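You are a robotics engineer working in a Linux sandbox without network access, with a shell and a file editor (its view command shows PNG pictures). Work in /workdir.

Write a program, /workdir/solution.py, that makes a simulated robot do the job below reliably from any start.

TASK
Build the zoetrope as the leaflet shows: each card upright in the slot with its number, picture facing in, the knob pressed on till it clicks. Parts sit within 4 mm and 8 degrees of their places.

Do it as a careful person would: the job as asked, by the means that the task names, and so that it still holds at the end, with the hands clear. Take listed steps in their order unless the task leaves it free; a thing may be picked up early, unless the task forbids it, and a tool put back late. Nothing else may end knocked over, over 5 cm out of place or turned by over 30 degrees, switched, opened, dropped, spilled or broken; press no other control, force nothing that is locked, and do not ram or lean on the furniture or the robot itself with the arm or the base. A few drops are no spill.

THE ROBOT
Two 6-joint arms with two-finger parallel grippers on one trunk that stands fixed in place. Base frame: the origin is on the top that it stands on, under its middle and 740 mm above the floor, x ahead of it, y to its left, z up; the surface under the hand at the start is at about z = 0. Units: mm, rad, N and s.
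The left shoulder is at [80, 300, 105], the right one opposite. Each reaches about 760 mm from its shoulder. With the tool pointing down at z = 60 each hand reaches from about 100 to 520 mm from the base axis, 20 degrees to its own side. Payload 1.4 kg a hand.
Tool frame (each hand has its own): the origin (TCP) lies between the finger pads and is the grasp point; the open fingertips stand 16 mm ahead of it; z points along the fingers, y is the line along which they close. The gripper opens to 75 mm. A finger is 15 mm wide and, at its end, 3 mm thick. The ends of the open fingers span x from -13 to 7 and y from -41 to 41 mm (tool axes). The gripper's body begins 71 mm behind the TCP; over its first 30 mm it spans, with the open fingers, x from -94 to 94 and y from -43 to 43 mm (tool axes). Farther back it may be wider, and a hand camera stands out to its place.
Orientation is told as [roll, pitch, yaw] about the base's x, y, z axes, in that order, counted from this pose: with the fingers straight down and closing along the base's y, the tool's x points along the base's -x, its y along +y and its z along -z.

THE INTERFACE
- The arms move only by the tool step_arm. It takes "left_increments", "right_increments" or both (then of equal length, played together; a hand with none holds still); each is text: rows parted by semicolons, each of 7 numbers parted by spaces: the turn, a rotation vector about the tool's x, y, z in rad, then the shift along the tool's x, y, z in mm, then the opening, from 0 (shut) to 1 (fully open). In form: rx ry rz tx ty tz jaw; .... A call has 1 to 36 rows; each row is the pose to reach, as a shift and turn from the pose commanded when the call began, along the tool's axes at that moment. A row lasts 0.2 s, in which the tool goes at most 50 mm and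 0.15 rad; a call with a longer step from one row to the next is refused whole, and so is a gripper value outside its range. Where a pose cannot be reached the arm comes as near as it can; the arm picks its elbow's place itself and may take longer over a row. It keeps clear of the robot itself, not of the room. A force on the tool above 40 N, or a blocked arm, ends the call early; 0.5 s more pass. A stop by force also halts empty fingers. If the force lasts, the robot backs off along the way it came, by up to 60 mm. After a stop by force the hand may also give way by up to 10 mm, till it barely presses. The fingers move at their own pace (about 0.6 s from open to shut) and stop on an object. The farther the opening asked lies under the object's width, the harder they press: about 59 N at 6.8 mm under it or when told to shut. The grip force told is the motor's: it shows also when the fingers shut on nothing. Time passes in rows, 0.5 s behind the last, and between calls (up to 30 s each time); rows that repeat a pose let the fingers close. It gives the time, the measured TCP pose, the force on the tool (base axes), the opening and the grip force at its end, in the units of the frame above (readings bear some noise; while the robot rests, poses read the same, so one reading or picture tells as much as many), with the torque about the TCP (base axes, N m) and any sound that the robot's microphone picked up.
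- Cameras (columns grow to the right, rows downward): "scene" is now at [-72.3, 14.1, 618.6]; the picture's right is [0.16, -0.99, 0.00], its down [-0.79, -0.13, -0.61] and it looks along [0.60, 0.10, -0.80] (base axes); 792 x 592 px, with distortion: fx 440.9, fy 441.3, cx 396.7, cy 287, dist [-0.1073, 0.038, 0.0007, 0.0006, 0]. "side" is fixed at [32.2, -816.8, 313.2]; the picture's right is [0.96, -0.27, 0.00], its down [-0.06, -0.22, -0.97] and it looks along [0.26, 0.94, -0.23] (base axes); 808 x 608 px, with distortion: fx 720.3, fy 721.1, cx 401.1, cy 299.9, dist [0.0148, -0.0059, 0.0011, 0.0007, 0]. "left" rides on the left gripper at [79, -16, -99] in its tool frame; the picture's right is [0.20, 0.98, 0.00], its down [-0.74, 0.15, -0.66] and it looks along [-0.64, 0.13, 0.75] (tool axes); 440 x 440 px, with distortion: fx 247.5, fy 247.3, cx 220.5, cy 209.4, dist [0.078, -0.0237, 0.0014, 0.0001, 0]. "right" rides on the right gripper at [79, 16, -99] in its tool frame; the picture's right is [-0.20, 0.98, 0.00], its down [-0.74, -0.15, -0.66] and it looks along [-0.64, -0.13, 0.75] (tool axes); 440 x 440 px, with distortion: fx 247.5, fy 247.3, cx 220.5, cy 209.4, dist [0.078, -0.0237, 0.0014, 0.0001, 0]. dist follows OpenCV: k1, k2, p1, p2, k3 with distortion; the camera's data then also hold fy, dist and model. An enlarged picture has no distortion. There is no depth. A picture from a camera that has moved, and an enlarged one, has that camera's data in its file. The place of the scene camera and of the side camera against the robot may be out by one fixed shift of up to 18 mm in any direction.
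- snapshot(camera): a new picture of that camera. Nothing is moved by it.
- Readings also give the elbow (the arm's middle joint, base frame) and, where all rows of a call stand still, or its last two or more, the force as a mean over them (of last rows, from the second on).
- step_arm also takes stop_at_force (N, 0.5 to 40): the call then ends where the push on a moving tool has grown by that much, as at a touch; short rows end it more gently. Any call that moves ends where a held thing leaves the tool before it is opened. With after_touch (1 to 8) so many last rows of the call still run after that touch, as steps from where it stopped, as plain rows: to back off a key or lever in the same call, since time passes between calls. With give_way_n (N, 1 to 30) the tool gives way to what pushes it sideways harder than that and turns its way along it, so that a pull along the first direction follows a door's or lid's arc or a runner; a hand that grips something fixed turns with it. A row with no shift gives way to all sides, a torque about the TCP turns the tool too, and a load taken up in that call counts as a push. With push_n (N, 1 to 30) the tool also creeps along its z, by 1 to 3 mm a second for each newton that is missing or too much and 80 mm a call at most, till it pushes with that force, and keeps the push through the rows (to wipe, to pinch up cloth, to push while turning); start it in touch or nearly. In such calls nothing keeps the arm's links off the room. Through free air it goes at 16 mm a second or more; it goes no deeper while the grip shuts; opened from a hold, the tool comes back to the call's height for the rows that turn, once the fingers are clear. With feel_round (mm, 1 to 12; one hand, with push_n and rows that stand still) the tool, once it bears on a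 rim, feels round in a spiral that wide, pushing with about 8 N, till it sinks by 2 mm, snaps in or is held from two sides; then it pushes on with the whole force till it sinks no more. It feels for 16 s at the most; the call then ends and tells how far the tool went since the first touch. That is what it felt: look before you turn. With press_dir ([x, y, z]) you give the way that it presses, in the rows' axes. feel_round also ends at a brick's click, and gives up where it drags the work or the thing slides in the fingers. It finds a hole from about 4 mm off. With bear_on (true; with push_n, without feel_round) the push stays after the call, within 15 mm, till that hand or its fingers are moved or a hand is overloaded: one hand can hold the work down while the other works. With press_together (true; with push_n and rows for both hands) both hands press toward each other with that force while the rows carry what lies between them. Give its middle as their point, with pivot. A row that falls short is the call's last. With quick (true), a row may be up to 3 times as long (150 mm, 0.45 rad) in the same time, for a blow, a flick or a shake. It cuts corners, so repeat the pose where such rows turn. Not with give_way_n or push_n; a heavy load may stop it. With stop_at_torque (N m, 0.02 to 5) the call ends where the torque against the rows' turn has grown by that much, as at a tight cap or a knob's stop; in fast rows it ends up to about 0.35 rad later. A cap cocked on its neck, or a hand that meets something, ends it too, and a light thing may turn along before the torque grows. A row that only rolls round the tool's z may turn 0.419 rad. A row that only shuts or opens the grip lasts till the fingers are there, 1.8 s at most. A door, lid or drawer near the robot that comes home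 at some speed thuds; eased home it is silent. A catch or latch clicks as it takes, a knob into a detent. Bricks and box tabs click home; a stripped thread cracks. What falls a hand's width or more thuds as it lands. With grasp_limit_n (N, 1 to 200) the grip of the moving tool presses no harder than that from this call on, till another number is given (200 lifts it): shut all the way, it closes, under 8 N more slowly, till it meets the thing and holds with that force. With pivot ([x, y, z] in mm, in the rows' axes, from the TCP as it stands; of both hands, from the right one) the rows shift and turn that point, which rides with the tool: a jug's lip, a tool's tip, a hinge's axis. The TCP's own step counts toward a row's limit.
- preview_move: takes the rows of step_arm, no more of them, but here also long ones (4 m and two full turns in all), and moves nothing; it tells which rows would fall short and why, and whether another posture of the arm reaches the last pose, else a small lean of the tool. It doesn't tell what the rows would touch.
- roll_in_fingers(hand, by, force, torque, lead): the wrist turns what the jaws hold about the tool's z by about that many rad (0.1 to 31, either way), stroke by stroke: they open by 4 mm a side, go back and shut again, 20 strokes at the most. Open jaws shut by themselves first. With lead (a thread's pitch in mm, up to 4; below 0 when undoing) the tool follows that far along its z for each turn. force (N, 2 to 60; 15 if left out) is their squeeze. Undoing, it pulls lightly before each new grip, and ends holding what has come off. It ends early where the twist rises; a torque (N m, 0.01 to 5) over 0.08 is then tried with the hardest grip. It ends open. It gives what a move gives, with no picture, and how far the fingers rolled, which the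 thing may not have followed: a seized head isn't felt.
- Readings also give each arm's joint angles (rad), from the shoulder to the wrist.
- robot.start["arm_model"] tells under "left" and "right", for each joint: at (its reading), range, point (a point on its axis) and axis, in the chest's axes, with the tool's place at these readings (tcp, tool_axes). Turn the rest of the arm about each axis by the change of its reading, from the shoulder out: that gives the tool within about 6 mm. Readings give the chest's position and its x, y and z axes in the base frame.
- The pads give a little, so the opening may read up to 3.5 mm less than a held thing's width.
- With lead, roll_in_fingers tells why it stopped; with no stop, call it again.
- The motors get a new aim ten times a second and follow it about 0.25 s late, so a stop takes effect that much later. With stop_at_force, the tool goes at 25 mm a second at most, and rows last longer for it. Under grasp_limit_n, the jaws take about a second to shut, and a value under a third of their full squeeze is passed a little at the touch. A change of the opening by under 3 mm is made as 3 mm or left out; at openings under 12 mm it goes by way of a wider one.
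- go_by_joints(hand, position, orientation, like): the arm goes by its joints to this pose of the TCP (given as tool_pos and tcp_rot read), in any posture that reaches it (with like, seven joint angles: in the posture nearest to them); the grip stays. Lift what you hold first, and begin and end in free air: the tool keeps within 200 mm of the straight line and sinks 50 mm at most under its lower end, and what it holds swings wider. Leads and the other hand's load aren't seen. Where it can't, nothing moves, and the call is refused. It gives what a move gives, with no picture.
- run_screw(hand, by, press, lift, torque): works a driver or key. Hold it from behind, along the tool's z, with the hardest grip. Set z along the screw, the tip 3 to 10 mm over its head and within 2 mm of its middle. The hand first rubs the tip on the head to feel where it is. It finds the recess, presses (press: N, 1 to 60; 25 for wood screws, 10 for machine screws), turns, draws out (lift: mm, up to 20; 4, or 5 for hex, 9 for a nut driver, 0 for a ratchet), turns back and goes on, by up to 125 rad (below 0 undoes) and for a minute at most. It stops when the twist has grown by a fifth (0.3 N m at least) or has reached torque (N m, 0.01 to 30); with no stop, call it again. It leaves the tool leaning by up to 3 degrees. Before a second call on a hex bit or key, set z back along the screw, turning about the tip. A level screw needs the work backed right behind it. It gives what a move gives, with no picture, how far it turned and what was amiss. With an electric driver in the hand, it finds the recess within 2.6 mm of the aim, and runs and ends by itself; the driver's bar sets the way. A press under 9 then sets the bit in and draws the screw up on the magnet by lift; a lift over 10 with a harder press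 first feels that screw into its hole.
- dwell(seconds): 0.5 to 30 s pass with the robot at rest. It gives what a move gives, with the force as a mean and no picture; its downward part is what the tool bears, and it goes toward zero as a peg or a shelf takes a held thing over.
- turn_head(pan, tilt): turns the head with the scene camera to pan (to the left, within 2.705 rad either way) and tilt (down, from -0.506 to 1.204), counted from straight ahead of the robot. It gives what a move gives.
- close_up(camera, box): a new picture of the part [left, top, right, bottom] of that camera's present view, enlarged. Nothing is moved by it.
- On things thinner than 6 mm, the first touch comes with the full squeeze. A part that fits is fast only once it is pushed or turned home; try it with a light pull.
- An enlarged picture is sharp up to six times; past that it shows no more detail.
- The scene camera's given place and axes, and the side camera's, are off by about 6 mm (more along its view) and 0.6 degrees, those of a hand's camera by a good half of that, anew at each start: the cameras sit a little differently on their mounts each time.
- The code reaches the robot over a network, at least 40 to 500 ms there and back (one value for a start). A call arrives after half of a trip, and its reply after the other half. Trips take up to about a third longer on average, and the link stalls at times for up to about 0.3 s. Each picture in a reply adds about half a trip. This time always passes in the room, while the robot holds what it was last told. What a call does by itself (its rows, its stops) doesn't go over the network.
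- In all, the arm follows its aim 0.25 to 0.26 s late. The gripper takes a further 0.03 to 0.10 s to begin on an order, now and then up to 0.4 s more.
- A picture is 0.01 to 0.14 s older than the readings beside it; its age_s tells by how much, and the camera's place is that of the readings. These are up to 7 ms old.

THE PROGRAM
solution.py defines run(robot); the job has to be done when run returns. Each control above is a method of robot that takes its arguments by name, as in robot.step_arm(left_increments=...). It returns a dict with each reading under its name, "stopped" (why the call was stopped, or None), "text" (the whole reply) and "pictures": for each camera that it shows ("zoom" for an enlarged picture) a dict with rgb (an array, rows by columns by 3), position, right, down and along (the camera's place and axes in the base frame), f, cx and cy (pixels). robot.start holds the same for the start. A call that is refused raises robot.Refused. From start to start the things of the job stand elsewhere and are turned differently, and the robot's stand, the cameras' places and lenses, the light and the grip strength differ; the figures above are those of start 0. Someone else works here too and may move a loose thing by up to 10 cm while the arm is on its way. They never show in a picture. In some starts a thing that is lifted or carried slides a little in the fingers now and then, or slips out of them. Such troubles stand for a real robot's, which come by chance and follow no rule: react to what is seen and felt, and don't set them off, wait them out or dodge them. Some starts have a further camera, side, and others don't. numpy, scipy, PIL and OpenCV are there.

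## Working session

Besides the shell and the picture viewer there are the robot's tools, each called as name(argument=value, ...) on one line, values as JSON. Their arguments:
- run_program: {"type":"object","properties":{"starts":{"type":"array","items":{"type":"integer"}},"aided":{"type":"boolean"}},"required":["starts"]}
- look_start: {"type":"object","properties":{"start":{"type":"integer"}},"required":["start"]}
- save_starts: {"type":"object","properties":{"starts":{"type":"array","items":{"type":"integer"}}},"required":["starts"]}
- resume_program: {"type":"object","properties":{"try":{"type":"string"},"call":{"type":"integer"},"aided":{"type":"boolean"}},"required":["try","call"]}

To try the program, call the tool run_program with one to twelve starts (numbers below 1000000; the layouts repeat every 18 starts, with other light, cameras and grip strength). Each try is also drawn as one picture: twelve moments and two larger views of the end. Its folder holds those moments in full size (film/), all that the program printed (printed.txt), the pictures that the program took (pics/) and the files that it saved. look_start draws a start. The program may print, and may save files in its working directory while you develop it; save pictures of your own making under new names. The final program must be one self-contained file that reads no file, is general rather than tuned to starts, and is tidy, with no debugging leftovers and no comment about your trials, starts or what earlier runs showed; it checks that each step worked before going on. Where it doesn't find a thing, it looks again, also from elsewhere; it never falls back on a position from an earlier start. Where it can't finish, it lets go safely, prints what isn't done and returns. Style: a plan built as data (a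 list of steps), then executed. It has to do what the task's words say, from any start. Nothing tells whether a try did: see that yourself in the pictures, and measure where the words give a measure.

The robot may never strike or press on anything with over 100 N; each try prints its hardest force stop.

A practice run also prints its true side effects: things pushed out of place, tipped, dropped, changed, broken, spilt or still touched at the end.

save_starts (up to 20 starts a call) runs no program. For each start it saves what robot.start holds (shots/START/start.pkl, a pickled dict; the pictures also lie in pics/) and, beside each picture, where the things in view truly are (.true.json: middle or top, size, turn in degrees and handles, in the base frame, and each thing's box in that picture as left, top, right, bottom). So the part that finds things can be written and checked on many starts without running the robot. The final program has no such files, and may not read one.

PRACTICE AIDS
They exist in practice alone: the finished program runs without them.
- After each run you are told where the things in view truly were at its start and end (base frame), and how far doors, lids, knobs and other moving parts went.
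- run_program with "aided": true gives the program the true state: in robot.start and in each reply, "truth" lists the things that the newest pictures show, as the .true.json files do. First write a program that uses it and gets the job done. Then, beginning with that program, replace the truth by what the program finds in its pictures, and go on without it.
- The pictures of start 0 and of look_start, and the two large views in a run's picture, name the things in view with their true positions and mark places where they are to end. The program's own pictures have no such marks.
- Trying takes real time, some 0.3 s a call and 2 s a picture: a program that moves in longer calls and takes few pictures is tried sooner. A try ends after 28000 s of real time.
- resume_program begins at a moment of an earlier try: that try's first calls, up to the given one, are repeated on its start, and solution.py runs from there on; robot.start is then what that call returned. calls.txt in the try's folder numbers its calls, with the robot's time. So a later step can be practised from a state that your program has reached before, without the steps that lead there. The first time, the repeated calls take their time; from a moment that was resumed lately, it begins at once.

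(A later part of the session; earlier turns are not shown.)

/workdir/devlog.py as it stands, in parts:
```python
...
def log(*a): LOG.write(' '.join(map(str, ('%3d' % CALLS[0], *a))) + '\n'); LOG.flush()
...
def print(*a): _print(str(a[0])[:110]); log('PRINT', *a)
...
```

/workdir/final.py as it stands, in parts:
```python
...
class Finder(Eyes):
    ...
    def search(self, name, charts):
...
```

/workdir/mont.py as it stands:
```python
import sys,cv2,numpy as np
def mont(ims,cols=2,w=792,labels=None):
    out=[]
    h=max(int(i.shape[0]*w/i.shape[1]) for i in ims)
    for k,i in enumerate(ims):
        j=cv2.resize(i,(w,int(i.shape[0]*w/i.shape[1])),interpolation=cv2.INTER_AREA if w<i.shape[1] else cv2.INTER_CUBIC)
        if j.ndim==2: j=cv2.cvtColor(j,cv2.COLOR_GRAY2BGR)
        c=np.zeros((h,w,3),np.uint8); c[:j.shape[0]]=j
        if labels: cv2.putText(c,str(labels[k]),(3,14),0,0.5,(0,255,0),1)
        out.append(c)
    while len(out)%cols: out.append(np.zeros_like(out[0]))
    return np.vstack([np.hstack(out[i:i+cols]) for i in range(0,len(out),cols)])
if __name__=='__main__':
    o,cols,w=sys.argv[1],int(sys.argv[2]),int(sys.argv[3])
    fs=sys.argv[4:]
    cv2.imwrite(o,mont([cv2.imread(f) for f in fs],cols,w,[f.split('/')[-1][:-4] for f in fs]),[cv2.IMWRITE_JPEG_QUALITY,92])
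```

View /workdir/v/a.png

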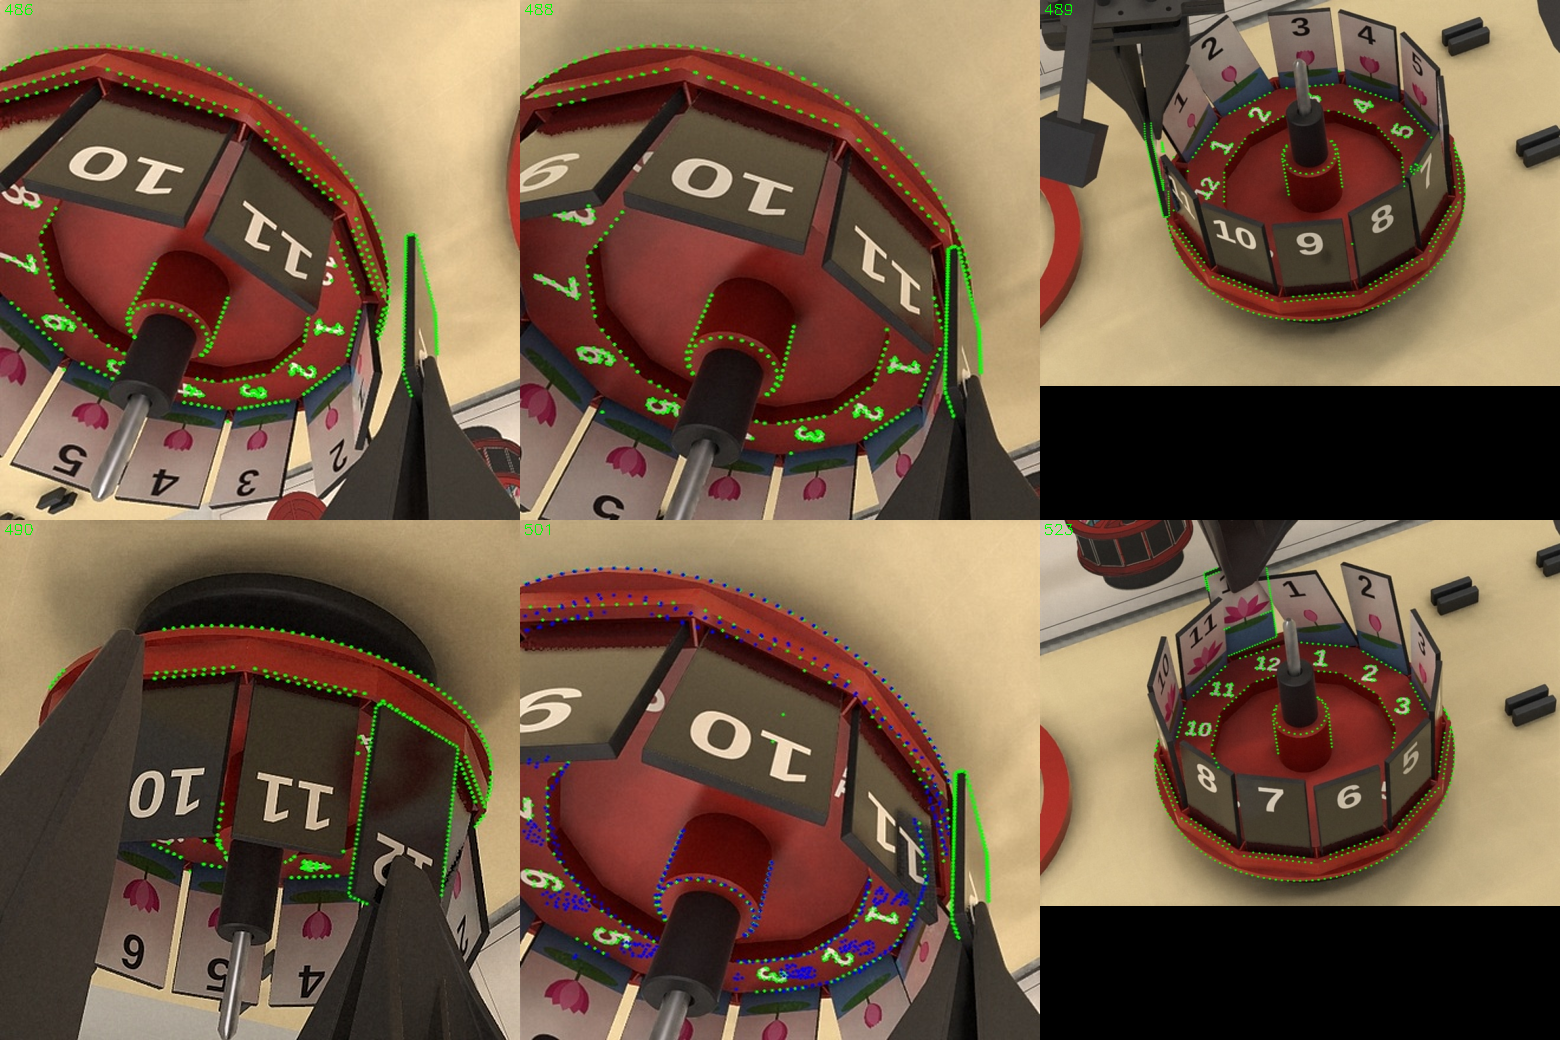

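```bash
cd /workdir && cat > ins.py <<'E'
import sys, re
for d in sys.argv[1:]:
    print('==', d); out = ''
    for l in open(d + '/log.txt'):
        if ' PICK ' in l: print(out); out = l.split()[0] + ' ' + ' '.join(l.split()[2:5]) + ':'
        m = re.search(r' rel (.*?) \[(.*?)\] r\[(.*?)\]', l)
        if m: out += ' (%s)' % ' '.join(m[2].split())
        m = re.search(r' drive .* F \[(.*?), (.*?), (.*?)\]', l)
        if m and float(m[3]) > 6: out += ' F%s' % m[3]
    print(out)
E
python3 ins.py runs/016_start24 runs/016_start28 runs/016_start30 | cut -c1-260
```

```text
== runs/016_start24

45 collar right cost: F8.0 (1.5 0.7 160.3) (0.5 0.8 142.) (0.4 0. 131.) (0.4 -0.1 81.3) (-0. 0.2 25.8)
69 disc right cost: (0.5 -1. 160.6) (0.9 -0.1 144.) (-0. 0.1 131.2) (0.3 0.2 65.6) (-0. -0.1 38.1)
95 sleeve left cost:
101 sleeve right cost: (-0.8 2.4 159.1) (0.2 -0.1 142.6) (0.4 0. 129.3) (-0.3 -0.4 100.1) (0.1 -0.2 71.4)
128 card 1 right: (20.6 -0.4 31.6) (-0.7 0.4 13.4) (0.1 0.1 0.8) (-0. -0.3 0.3)
148 card 2 right: (23.7 0.9 30.2) (0.4 -0.6 10.6) (0.1 0.2 1.9) (0.1 -0.3 -0.)
167 card 3 right: (22.8 0.4 29.4) (1.6 0.8 11.4) (-0.5 0.8 12.3) F11.1 (-0.3 -0.5 6.3) (-0.7 -1.1 12.6) (-0.1 0.3 11.9) F13.5 (0.1 -1.4 6.2) (-0.8 -11. 12.8) (-0.4 -2.2 16.9) (-1.6 0.4 12.1) (-1.7 -3.2 12.5) F22.2 (-2.1 -3.9 10.) (-2.3 -4.1 10.2) (-2.1 -1.7 14
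270 card 4 right: (28.7 5. 30.2) (1.1 0.6 12.1) (0.1 -0.1 2.1) (0. -0.4 0.3)
288 card 5 right: (25.7 2.1 26.7) (1. 1.2 11.3) (-5.8 0.5 12.1) (0.7 0.1 12.5) (0.2 0.2 1.) (0.1 -0.1 -0.2)
324 card 6 right: (25. 3.6 31.9) (0.8 -0.8 13.9) F12.7 (0.3 -2.6 9.6) (0.3 0.9 10.9) (-0.3 -0.8 12.4) (0.2 0.1 1.7) (-0. -0.3 0.2)
356 card 7 right: (23.2 -0.8 28.1) (1.3 0.1 11.9) (-2.1 3.1 12.4) (-1.1 -1.4 12.5) (-0.8 -0.1 12.6) (0.3 -0.6 1.1) (0.1 -0.2 -0.3)
381 card 8 right: (25.3 3.9 29.3) (0.9 -0.3 11.5) (0. -0.2 1.1) (-0. 0. -0.1)
399 card 9 right: (26.2 1.7 30.6) (1.1 0.4 13.5) (-0.1 0. 0.3) (0. -0.4 0.1)
429 card 10 right: (23.8 -1.3 29.7) (-1.6 -14.1 14.2) (-0.3 7.2 17.2) (-0.2 0.6 13.2) (0.1 0.1 0.3) (0. -0.2 -0.)
458 card 11 right: (23.3 -1.7 28.9) (1. -0.1 11.8) (-0.3 -0.7 1.2) (0.1 -0.2 -0.1)
477 card 12 right: (24.7 0.2 26.9) (7.4 2.3 12.8) (5.1 3.4 13.5) (5.9 2.5 13.1) (5.2 3. 13.2) (13.5 11.6 6.5) (2.5 9.6 11.9) (2.4 9.7 10.9) (2.2 9.6 13.1) (1.9 8.4 13.) F14.7 (3.6 6.5 8.2) (1.8 6.2 11.3) (2.3 5.8 12.4) (2.2 5.5 12.) (2.3 5.6 12.5) F11.5 (5.9 6
== runs/016_start28

99 collar left cost: (4.1 -2.8 162.2) (-0.7 0.1 144.1) (0.3 0.5 129.6) (-0.4 -0. 54.7) (0. -0.2 25.8)
128 disc left cost: (3.1 -3. 164.8) (2.4 -0.1 144.7) (1.2 -0.1 144.3) (-0.3 1. 142.4) (0.8 0.8 144.5) (-0. 0.3 131.7) (0.4 0.1 67.) (-0. 0.3 38.2)
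167 sleeve left cost: (-0.4 0.2 160.2) (-0.7 -0.4 143.6) (-0.5 0.2 130.4) (-0.4 -0.1 99.7) (0.1 -0.1 71.2)
190 card 1 right: (20.8 7. 25.8) (0.9 1.1 14.) (1.1 -1.5 9.5) (-2.6 -0.4 11.) (-1. 2.3 17.5) (0.3 1.5 1.4) (0. 0.2 0.3)
243 card 2 left: (22.4 3.4 29.8) (0.6 -0.2 13.6) (-0.2 -0.2 -0.) (-0.1 0. -0.)
273 card 3 left: (22.5 -0.4 31.9)
== runs/016_start30

39 collar left cost:
51 collar left cost:
58 collar left cost: (-0.7 1.6 153.6) (0.9 0.8 141.9) (0.1 0.4 143.2) (-1. -0.4 129.6) (1.5 -0.4 52.8) (0.1 -0.1 25.7)
90 disc left cost: (-2.3 -2.3 161.6) (0.2 -0.5 144.5) (-0.3 -0.3 132.) (0.3 0.2 68.1) (0. 0.1 38.3)
116 sleeve left cost: (1.6 -0.4 158.7) (-1. 0.7 141.) (-0. -0.4 142.7) (-0.3 -0.1 129.4) (0.1 0.3 99.4) (0.1 0.1 70.9)
141 card 1 right: (24.1 3.9 29.7) (2.5 -0.5 12.4) (-1.2 -0.7 11.1) (-0.2 0.3 13.3) (-0.1 0. -0.5) (0. 0.2 -0.1)
164 card 2 right: (26.1 0.9 27.) (0.7 -0.2 12.2) (-0.2 0.9 1.6) (-0.1 0.3 -0.2)
183 card 3 right: (21.7 0.7 28.4) (0.7 0.3 14.1) (0.3 -0. -0.4) (0.2 -0.2 -0.3)
201 card 4 right: (23.6 -0.2 29.) (0.1 -0.1 13.8) (0. 0.4 -1.1) (0.1 -0.1 -0.4)
233 card 5 right: (24.7 1.9 28.7) (0.2 -2.3 10.8) (-0.8 -1.2 12.3) (-0.8 -1.4 12.3) (0.6 1.9 14.3) (0.1 0.1 -0.1) (0. 0.1 -0.3)
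258 card 6 right: (22.7 0.6 29.5) (1.3 -1.7 13.2) (1.1 1. 13.4) (-0.1 -0.1 13.) F10.9 (0.4 -0.6 9.7) (-0.7 -0.7 11.6) (0.2 0.3 0.2) (0.1 -0.1 -0.4)
287 card 7 right: (22.8 -0. 28.4) (2.4 0.1 14.) (-0.4 0.5 12.2) (0.2 0.3 -0.1) (0.1 0.2 -0.1)
308 card 8 right:
```

```bash
cd /workdir && awk '$1>=264 && $1<=287' runs/016_start30/log.txt | grep -v "see+ [a-z]* disc" | cut -c1-170
```

```text
264  grip right 0 -> 2.0 36.1
265  drive right by [ 0.1 -0.1 30. ] short [ 1.9  0.4 -1. ] dq [  1.7   0.7   2.7 -10.4  -0.4  -1.4] F [5.6, -1.5, 1.4] w 2.0 3.1s
266   see right card 6 score 0.81/0.78 n 120 sur 0.5 step [ 0.   0.3 -0.8] [-0.2  0.1 -0.3] 0.01s
266  in hand [0.1 1.9 0.7] r[-0.6  0.1  0.1]
267  drive right by [-26.7 286.5  42.2] short [ 0.4 -0.2 -0.7] dq [-1.9 -4.   9.9 -9.2  3.7  4.6] F [5.1, 3.9, 2.8] w 2.0 5.8s
268   see right disc score 0.65/0.63 n 299 sur 0.6 step [ 0.4 -1.   0.9] [ 0.4 -0.3  0.1] 0.03s
268   see right card 6 score 0.81/0.79 n 120 sur 0.5 step [ 0.5  0.4 -0.8] [-0.2  0.4  0.1] 0.02s
268  rel card 6 [22.7  0.6 29.5] r[-1.   0.  -0.2] 1.30
269  drive right by [-17.3  14.9 -16.8] short [0.2 0.5 0. ] dq [ 0.2  4.3 -6.9  4.6  1.9  3.9] F [-1.3, -1.1, -1.4] w 2.0 3.0s
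270   see right disc score 0.62/0.61 n 325 sur 0.8 step [-0.8  0.9  0.5] [0.  0.2 0.2] 0.03s
270   see right card 6 score 0.85/0.80 n 120 sur 1.0 step [ 0.   0.2 -0.1] [ 0.1 -0.1  0.4] 0.03s
271   see scene disc score 0.66/0.66 n 687 sur 1.1 step [ 0.   0.1 -0.3] [-0.2 -0.1  0.2] 0.05s
271   see scene card 6 score 0.91/0.88 n 135 sur 3.5 step [ 1.2 -0.9 -1.3] [ 0.4 -0.5 -0.5] 0.05s
272   see left disc score 0.60/0.64 n 407 sur 0.8 step [ 0.5 -0.1 -1.5] [-0.4  0.3  0.3] 0.04s
272   see left card 6 score 0.61/0.68 n 113 sur 2.6 step [-0.7 -0.4  0. ] [ 0.1  0.4 -0.4] 0.03s
272  rel card 6 [ 1.3 -1.7 13.2] r[ 0.8 -0.1 -0.6] 0.40
273  drive right by [ 1.   2.6 -0.4] short [-0.5  0.2  0. ] dq [ 0.8  0.4 -0.9  2.2  0.7  0.7] F [-5.4, -3.9, -2.6] w 2.0 2.2s
274   see right disc score 0.65/0.64 n 319 sur 3.0 step [-1.  -0.  -0.6] [ 0.1  0.2 -0. ] 0.03s
274   see right card 6 score 0.86/0.79 n 120 sur 0.2 step [ 0.2  0.2 -0.3] [-0.   0.1 -0. ] 0.02s
275   see scene disc score 0.65/0.65 n 686 sur 0.9 step [-0.   0.1 -0.3] [-0.1 -0.   0.2] 0.05s
275   see scene card 6 score 0.92/0.90 n 137 sur 1.9 step [ 1.9 -0.4 -2. ] [-0.  -0.2 -0.2] 0.05s
275  rel card 6 [ 1.1  1.  13.4] r[ 0.2 -0.2 -0.2] 0.48
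276  drive right by [-1.2  0.2 -0.6] short [ 0.1  0.5 -0.4] dq [ 2.1  1.9 -1.5 -0.1 -4.7 -3.6] F [0.1, 0.6, 1.4] w 2.0 1.9s
277   see right disc score 0.61/0.60 n 340 sur 1.0 step [-0.1 -0.4  0.4] [ 0.1  0.1 -0.1] 0.03s
277   see right card 6 score 0.83/0.58 n 120 sur 0.2 step [ 0.1  0.1 -0.2] [-0.  0. -0.] 0.02s
277  rel card 6 [-0.1 -0.1 13. ] r[0.  0.1 0.2] 0.53
278  drive right by [  0.    0.3 -12.5] short [-1.5 -0.4 -6.7] dq [ 0.7 11.   7.2 -0.4  1.5 -0.8] F [2.9, 1.4, 10.9] w 2.0 6.0s
279   see right disc score 0.61/0.59 n 325 sur 29.6 step [ 0.1 -0.1 -0.7] [0.9 0.9 2.4] 0.03s
279   see right card 6 score 0.81/0.81 n 94 sur 0.5 step [ 0.1  0.1 -0.2] [-0.1  0.   0.1] 0.02s
279  rel card 6 [ 0.4 -0.6  9.7] r[ 0.9 -2.  -2.5] 0.73
280  drive right by [ 2.5 -0.3  3.3] short [-0.5 -0.4 -0.8] dq [ 0.2 -0.4  3.4 -0.3 -1.  -1.4] F [-4.8, -2.4, -2.3] w 2.0 6.2s
281   see right disc score 0.64/0.63 n 339 sur 16.1 step [ 0.7 -0.9  0.5] [-1.1 -1.   1.1] 0.03s
281   see right card 6 score 0.80/0.56 n 120 sur 0.2 step [ 0.  -0.  -0.1] [-0.1 -0.   0.1] 0.02s
282   see scene disc score 0.67/0.67 n 683 sur 11.4 step [-0.3  0.5  0.1] [-0.7 -0.7  0.5] 0.06s
282   see scene card 6 score 0.95/0.94 n 113 sur 0.7 step [ 1.6  0.  -1.5] [ 0.   0.  -0.1] 0.05s
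282  rel card 6 [-0.7 -0.7 11.6] r[ 0.2  1.4 -1. ] 0.51
283  drive right by [  0.1   1.2 -11.1] short [ 0.6  0.1 -0. ] dq [-0.2 -0.   0.4 -2.5  0.1  3.5] F [-2.5, -2.1, -0.9] w 2.0 8.4s
284   see right disc score 0.65/0.64 n 345 sur 4.1 step [-0.3  0.3 -0.1] [-0.3 -0.3 -0.8] 0.03s
284   see right card 6 score 0.78/0.80 n 82 sur 0.8 step [ 0.1 -0.  -0.2] [-0.2 -0.   0.2] 0.02s
284  rel card 6 [0.2 0.3 0.2] r[-0.2  0.3  0.6] 0.62
285  grip right 15 -> 15.3 0.1
286  drive right by [ 0.1 -0.3 30. ] short [-0.3  0.  -0.8] dq [ 0.6  0.7  1.8 -0.6 -0.5 -0.4] F [-6.6, -4.2, -3.0] w 15.3 2.0s
287   see right disc score 0.67/0.66 n 331 sur 0.3 step [-0.4 -0.1 -0. ] [-0.1 -0.1 -0.1] 0.03s
287   see right card 6 score 0.83/0.56 n 148 sur 1.0 step [ 0.1 -0.1 -0.6] [-0.6  0.3  0.6] 0.03s
287  rel card 6 [ 0.1 -0.1 -0.4] r[-0.6 -0.1  0.5] 1.03
287 SAVED 13 real 595 sim 385 cpu 37
287 PICK card 7 right cost 5.5 lean 25 at [ 265.  -107.7    9.6] q [ 0.7 -0.1  2.1  0.8  0.4  0.9] to [387.7 -37.   49.6] [ 0.7  0.3  1.5  0.9 -0.1 -0.4]
```

```bash
cd /workdir && awk '$1>=30 && $1<=66' runs/016_start30/log.txt | grep "collar\|drive" | cut -c1-170; d=runs/016_start30/dbg; python3 mont.py v/a.png 4 400 $d/031.jpg $d/042.jpg $d/049.jpg $d/055.jpg $d/053.jpg $d/058.jpg $d/060.jpg $d/062.jpg
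```

```text
 31   see+ scene collar score 0.29/0.28 n 189 sur 1.4 step [-4.4 -4.9  6.5] [-0.5  0.3 -0. ] 0.03s
 31   see+ scene collar score 0.84/0.84 n 96 sur 19.6 step [-6.2  6.5  4.2] [ 22.2  47.9 -12.1] 0.33s
 31   see scene collar score 0.84/0.84 n 96 sur 0.2 step [-1.4 -0.9  2.9] [-1.5 -0.9 -1. ] 0.03s
 31 FOUND collar [191.  227.   12.6] tilt 137 yaw -74
 36  drive left by [ 106.8 -378.   -61.1] short [ 1.7  1.2 -0.5] dq [-2.3  0.5  2.  -3.9 16.8  8.7] F [1.8, 0.4, 1.2] w 74.8 3.9s
 38  drive right by [122.2 443.5 -60.3] short [ 2.6 -1.2  1.1] dq [ -0.4  -2.2  -1.9  -3.6 -15.9  -1. ] F [0.8, 1.4, 1.0] w 74.8 3.9s
 39 PICK collar left cost 8.3 lean 40 at [194.9 215.8  17. ] q [-0.8 -0.2  2.4  1.   0.1 -0.8] to [364.4  33.3  35.6] [-0.7  0.1  2.1  0.3 -0.  -0.1]
 40  drive right by [-60.3 -78.   10.3] short [-0.1  0.6 -0.1] dq [ 2.3 -0.6  1.  -2.   0.3 -2.7] F [-0.1, 2.3, 2.1] w 74.8 1.9s
 41  drive left by [ -29.6   38.3 -134.5] short [ 0.5 -0.1  0.9] dq [ 0.6 -0.4 -3.2  2.6  1.2 -2.5] F [1.4, -2.1, 1.1] w 38.8 2.1s
 42   see left collar score 0.23/0.24 n 158 sur 0.9 step [4.9 1.3 0.9] [-0.5 -0.1  0.1] 0.02s
 42   see+ left collar score 0.27/0.28 n 161 sur 1.1 step [4.6 1.7 1.7] [-1.8  1.7  1.3] 0.02s
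 42 PRINT put the collar on the spindle: the collar is not where it was
 44  drive left by [-74.7 338.8 193.2] short [ 0.3 -1.  -0. ] dq [-1.1 -3.3  2.5  0.5 -0.5  2.2] F [-0.6, -0.6, -1.5] w 38.8 5.4s
 45  drive right by [ -57.7 -363.    48.8] short [ 2.3  1.  -0.4] dq [ 3.6  3.4 -2.9  5.9  8.2 -2.8] F [-1.2, 1.3, -1.4] w 74.8 3.9s
 49   see+ scene collar score 0.37/0.37 n 189 sur 6.6 step [  6.6   5.2 -18.8] [ 0.  -0.3  0. ] 0.03s
 49   see+ scene collar score 0.79/0.79 n 96 sur 23.0 step [-1.5  2.4  4.2] [ 21.7  54.7 -11.9] 0.28s
 49   see scene collar score 0.80/0.79 n 96 sur 0.2 step [ 0.2  0.5 -0.8] [-2.6 -1.8 -1.8] 0.02s
 49 FOUND collar [197.4 218.7  10.9] tilt 144 yaw -74
 51 PICK collar left cost 12.8 lean 55 at [196.7 215.3  15.7] q [-0.6 -0.7  2.7  0.8 -0.1 -0.8] to [364.9  32.3  35.6] [-0.8  0.   2.4 -0.1  0.2  0.2]
 52  drive right by [ 59.  365.2 -49.3] short [ 1.8 -2.1 -0.7] dq [ -2.    6.3  -2.    3.8 -15.5  -2.5] F [1.5, 1.0, 1.9] w 74.8 4.1s
 54  drive left by [  75.1 -335.2 -196.9] short [ 0.6  0.6 -0.9] dq [ 4.8  6.6  0.6 -2.8  0.5 -0.1] F [1.3, 1.2, 1.3] w 38.8 5.8s
 55   see left collar score 0.18/0.21 n 152 sur 0.5 step [0.4 0.3 0.8] [1.5 1.1 1. ] 0.03s
 55   see+ left collar score 0.18/0.21 n 152 sur 0.4 step [0.3 0.5 0.9] [1.5 1.5 1.3] 0.02s
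 55 PRINT put the collar on the spindle: the collar is not where it was
 56  drive left by [ 0.4 -0.3 35. ] short [-0.6 -0.   0.2] dq [-2.2 -6.1  1.8  1.  -0.4 -1.8] F [-1.6, -0.4, -2.8] w 38.8 1.2s
 58   see+ scene collar score 0.55/0.27 n 58 sur 2.0 step [ 4.6  5.3 -5.9] [-0.1 -1.   0. ] 0.05s
 58   see+ scene collar score 0.84/0.84 n 79 sur 4.2 step [ 3.3  3.4 15.7] [-4. 12.  2.] 0.24s
 58   see scene collar score 0.68/0.69 n 79 sur 2.8 step [-6.1 -4.6 12.2] [ 0.5  5.  -0.3] 0.02s
 58   see+ scene collar score 0.73/0.74 n 79 sur 2.7 step [-6.1 -4.6 12.4] [ 1.2  4.6 -1.3] 0.02s
 58 FOUND collar [195.7 217.2  15. ] tilt 36 yaw 179
 58 PICK collar left cost 8.9 lean 30 at [199.2 217.7  10.2] q [-0.4 -0.4  2.5  0.9  0.   0.6] to [365.9  32.1  35.5] [-0.4  0.4  1.8  0.9 -0.5  1.7]
 59  drive left by [ -4.6  -3.4 -30.1] short [-0.6 -0.5  0.4] dq [-5.7  4.1 -3.6  3.7 -0.4 -6.1] F [1.5, -1.5, 1.3] w 38.8 4.6s
 60   see left collar score 0.67/0.65 n 189 sur 0.2 step [1.1 1.7 0.5] [ 0.1 -1.  -0.5] 0.02s
 60   see+ left collar score 0.70/0.67 n 189 sur 0.1 step [1.  1.6 0.5] [-0.3 -0.9 -0.5] 0.02s
 61  drive left by [ -0.5   1.3 -37.5] short [ 0.1 -0.   0.8] dq [ 1.6 -0.6 -2.9  3.5 -2.1 -3.6] F [1.1, -0.4, 2.1] w 38.8 1.3s
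 62   see left collar score 0.74/0.72 n 189 sur 4.0 step [ 2.1  0.2 -3.3] [ 1.2 -0.8  0.7] 0.02s
 63  drive left by [ 1.3 -0.3 -1.7] short [ 0.3  0.7 -0.1] dq [ 2.2  3.8 -2.   1.5  2.2 -1.5] F [0.6, 1.0, 1.7] w 38.8 1.0s
 64   see left collar score 0.66/0.64 n 189 sur 1.2 step [ 0.3  0.2 -0.7] [ 0.6 -0.4  0.4] 0.02s
 64   see+ left collar score 0.70/0.67 n 189 sur 1.5 step [ 0.5  0.7 -0.6] [ 2.4 -1.6  2.1] 0.02s
 66  drive left by [ 0.4 -0.2 30. ] short [1.5 0.1 0.3] dq [ 3.5 -3.8  0.5 -4.7  1.2  2.1] F [0.8, 0.7, -3.2] w 22.8 2.0s[ WARN:0@0.012] global loadsave.cpp:275 findDecoder imread_('runs/016_start30/dbg/053.jpg'): can't open/read file: check file path/integrity
Traceback (most recent call last):
  File "/workdir/mont.py", line 16, in <module>
    cv2.imwrite(o,mont([cv2.imread(f) for f in fs],cols,w,[f.split('/')[-1][:-4] for f in fs]),[cv2.IMWRITE_JPEG_QUALITY,92])
                  ~~~~^^^^^^^^^^^^^^^^^^^^^^^^^^^^^^^^^^^^^^^^^^^^^^^^^^^^^^^^^^^^^^^^^^^^^^^^
  File "/workdir/mont.py", line 4, in mont
    h=max(int(i.shape[0]*w/i.shape[1]) for i in ims)
  File "/workdir/mont.py", line 4, in <genexpr>
    h=max(int(i.shape[0]*w/i.shape[1]) for i in ims)
              ^^^^^^^
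AttributeError: 'NoneType' object has no attribute 'shape'
```

View /workdir/v/a.png

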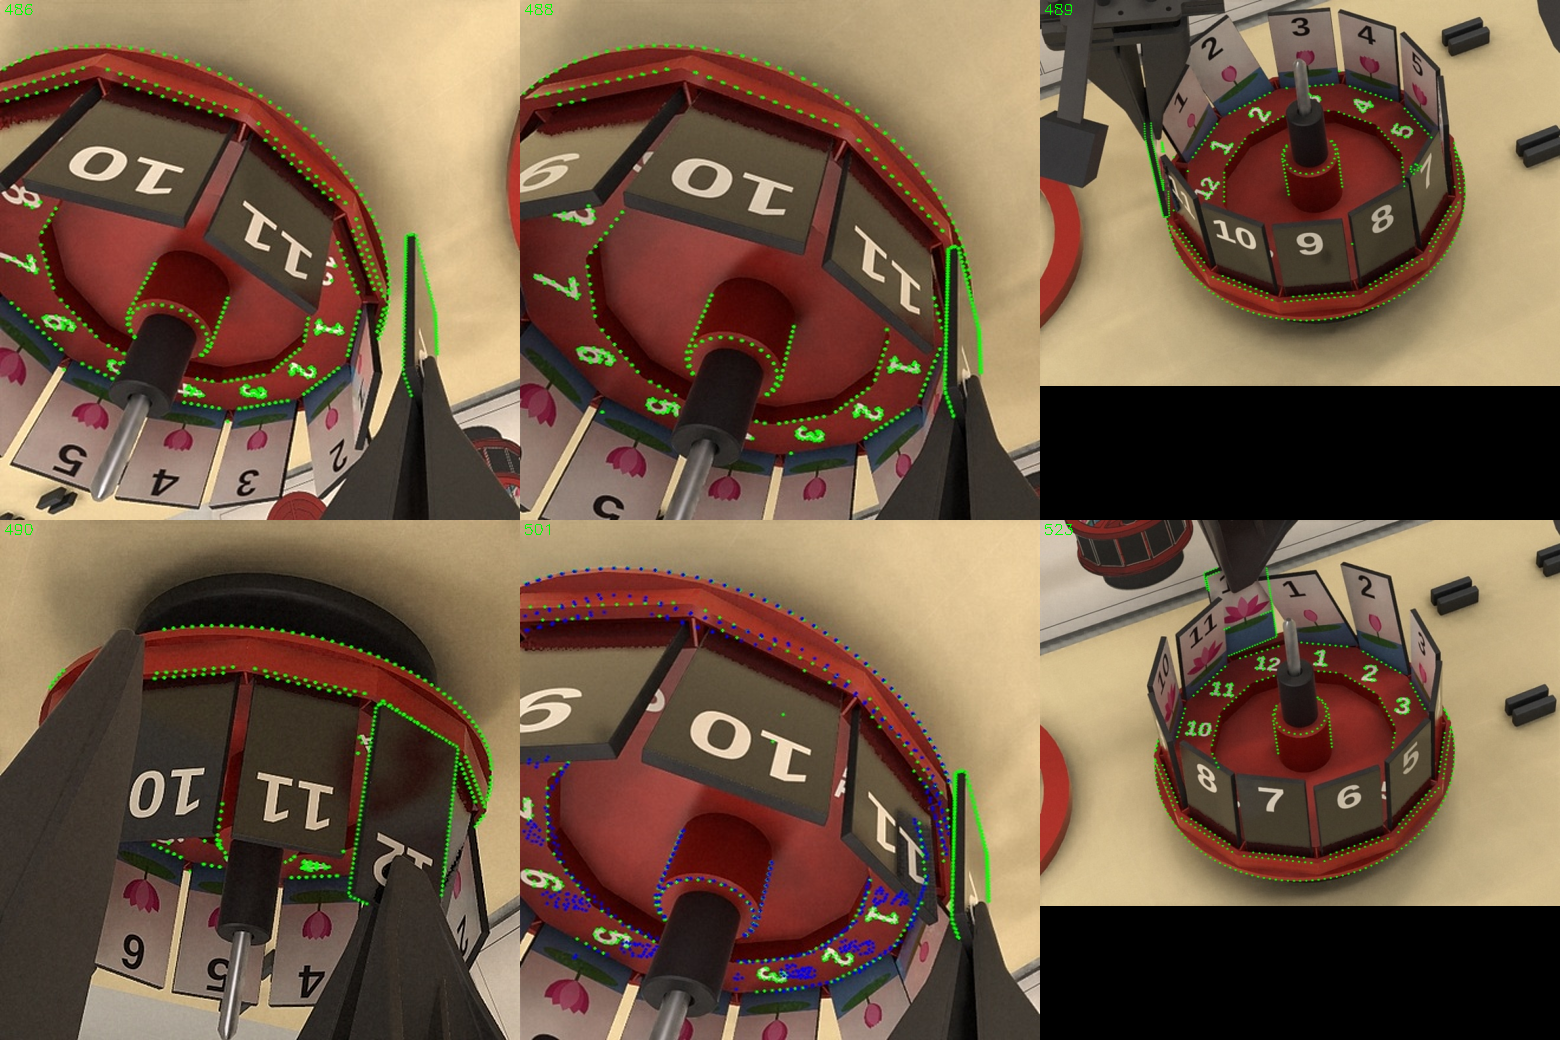

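```bash
cd /workdir && d=runs/016_start30/dbg; python3 mont.py v/b.png 4 330 $d/031.jpg $d/042.jpg $d/058.jpg $d/060.jpg
```

```text
(no output)
```

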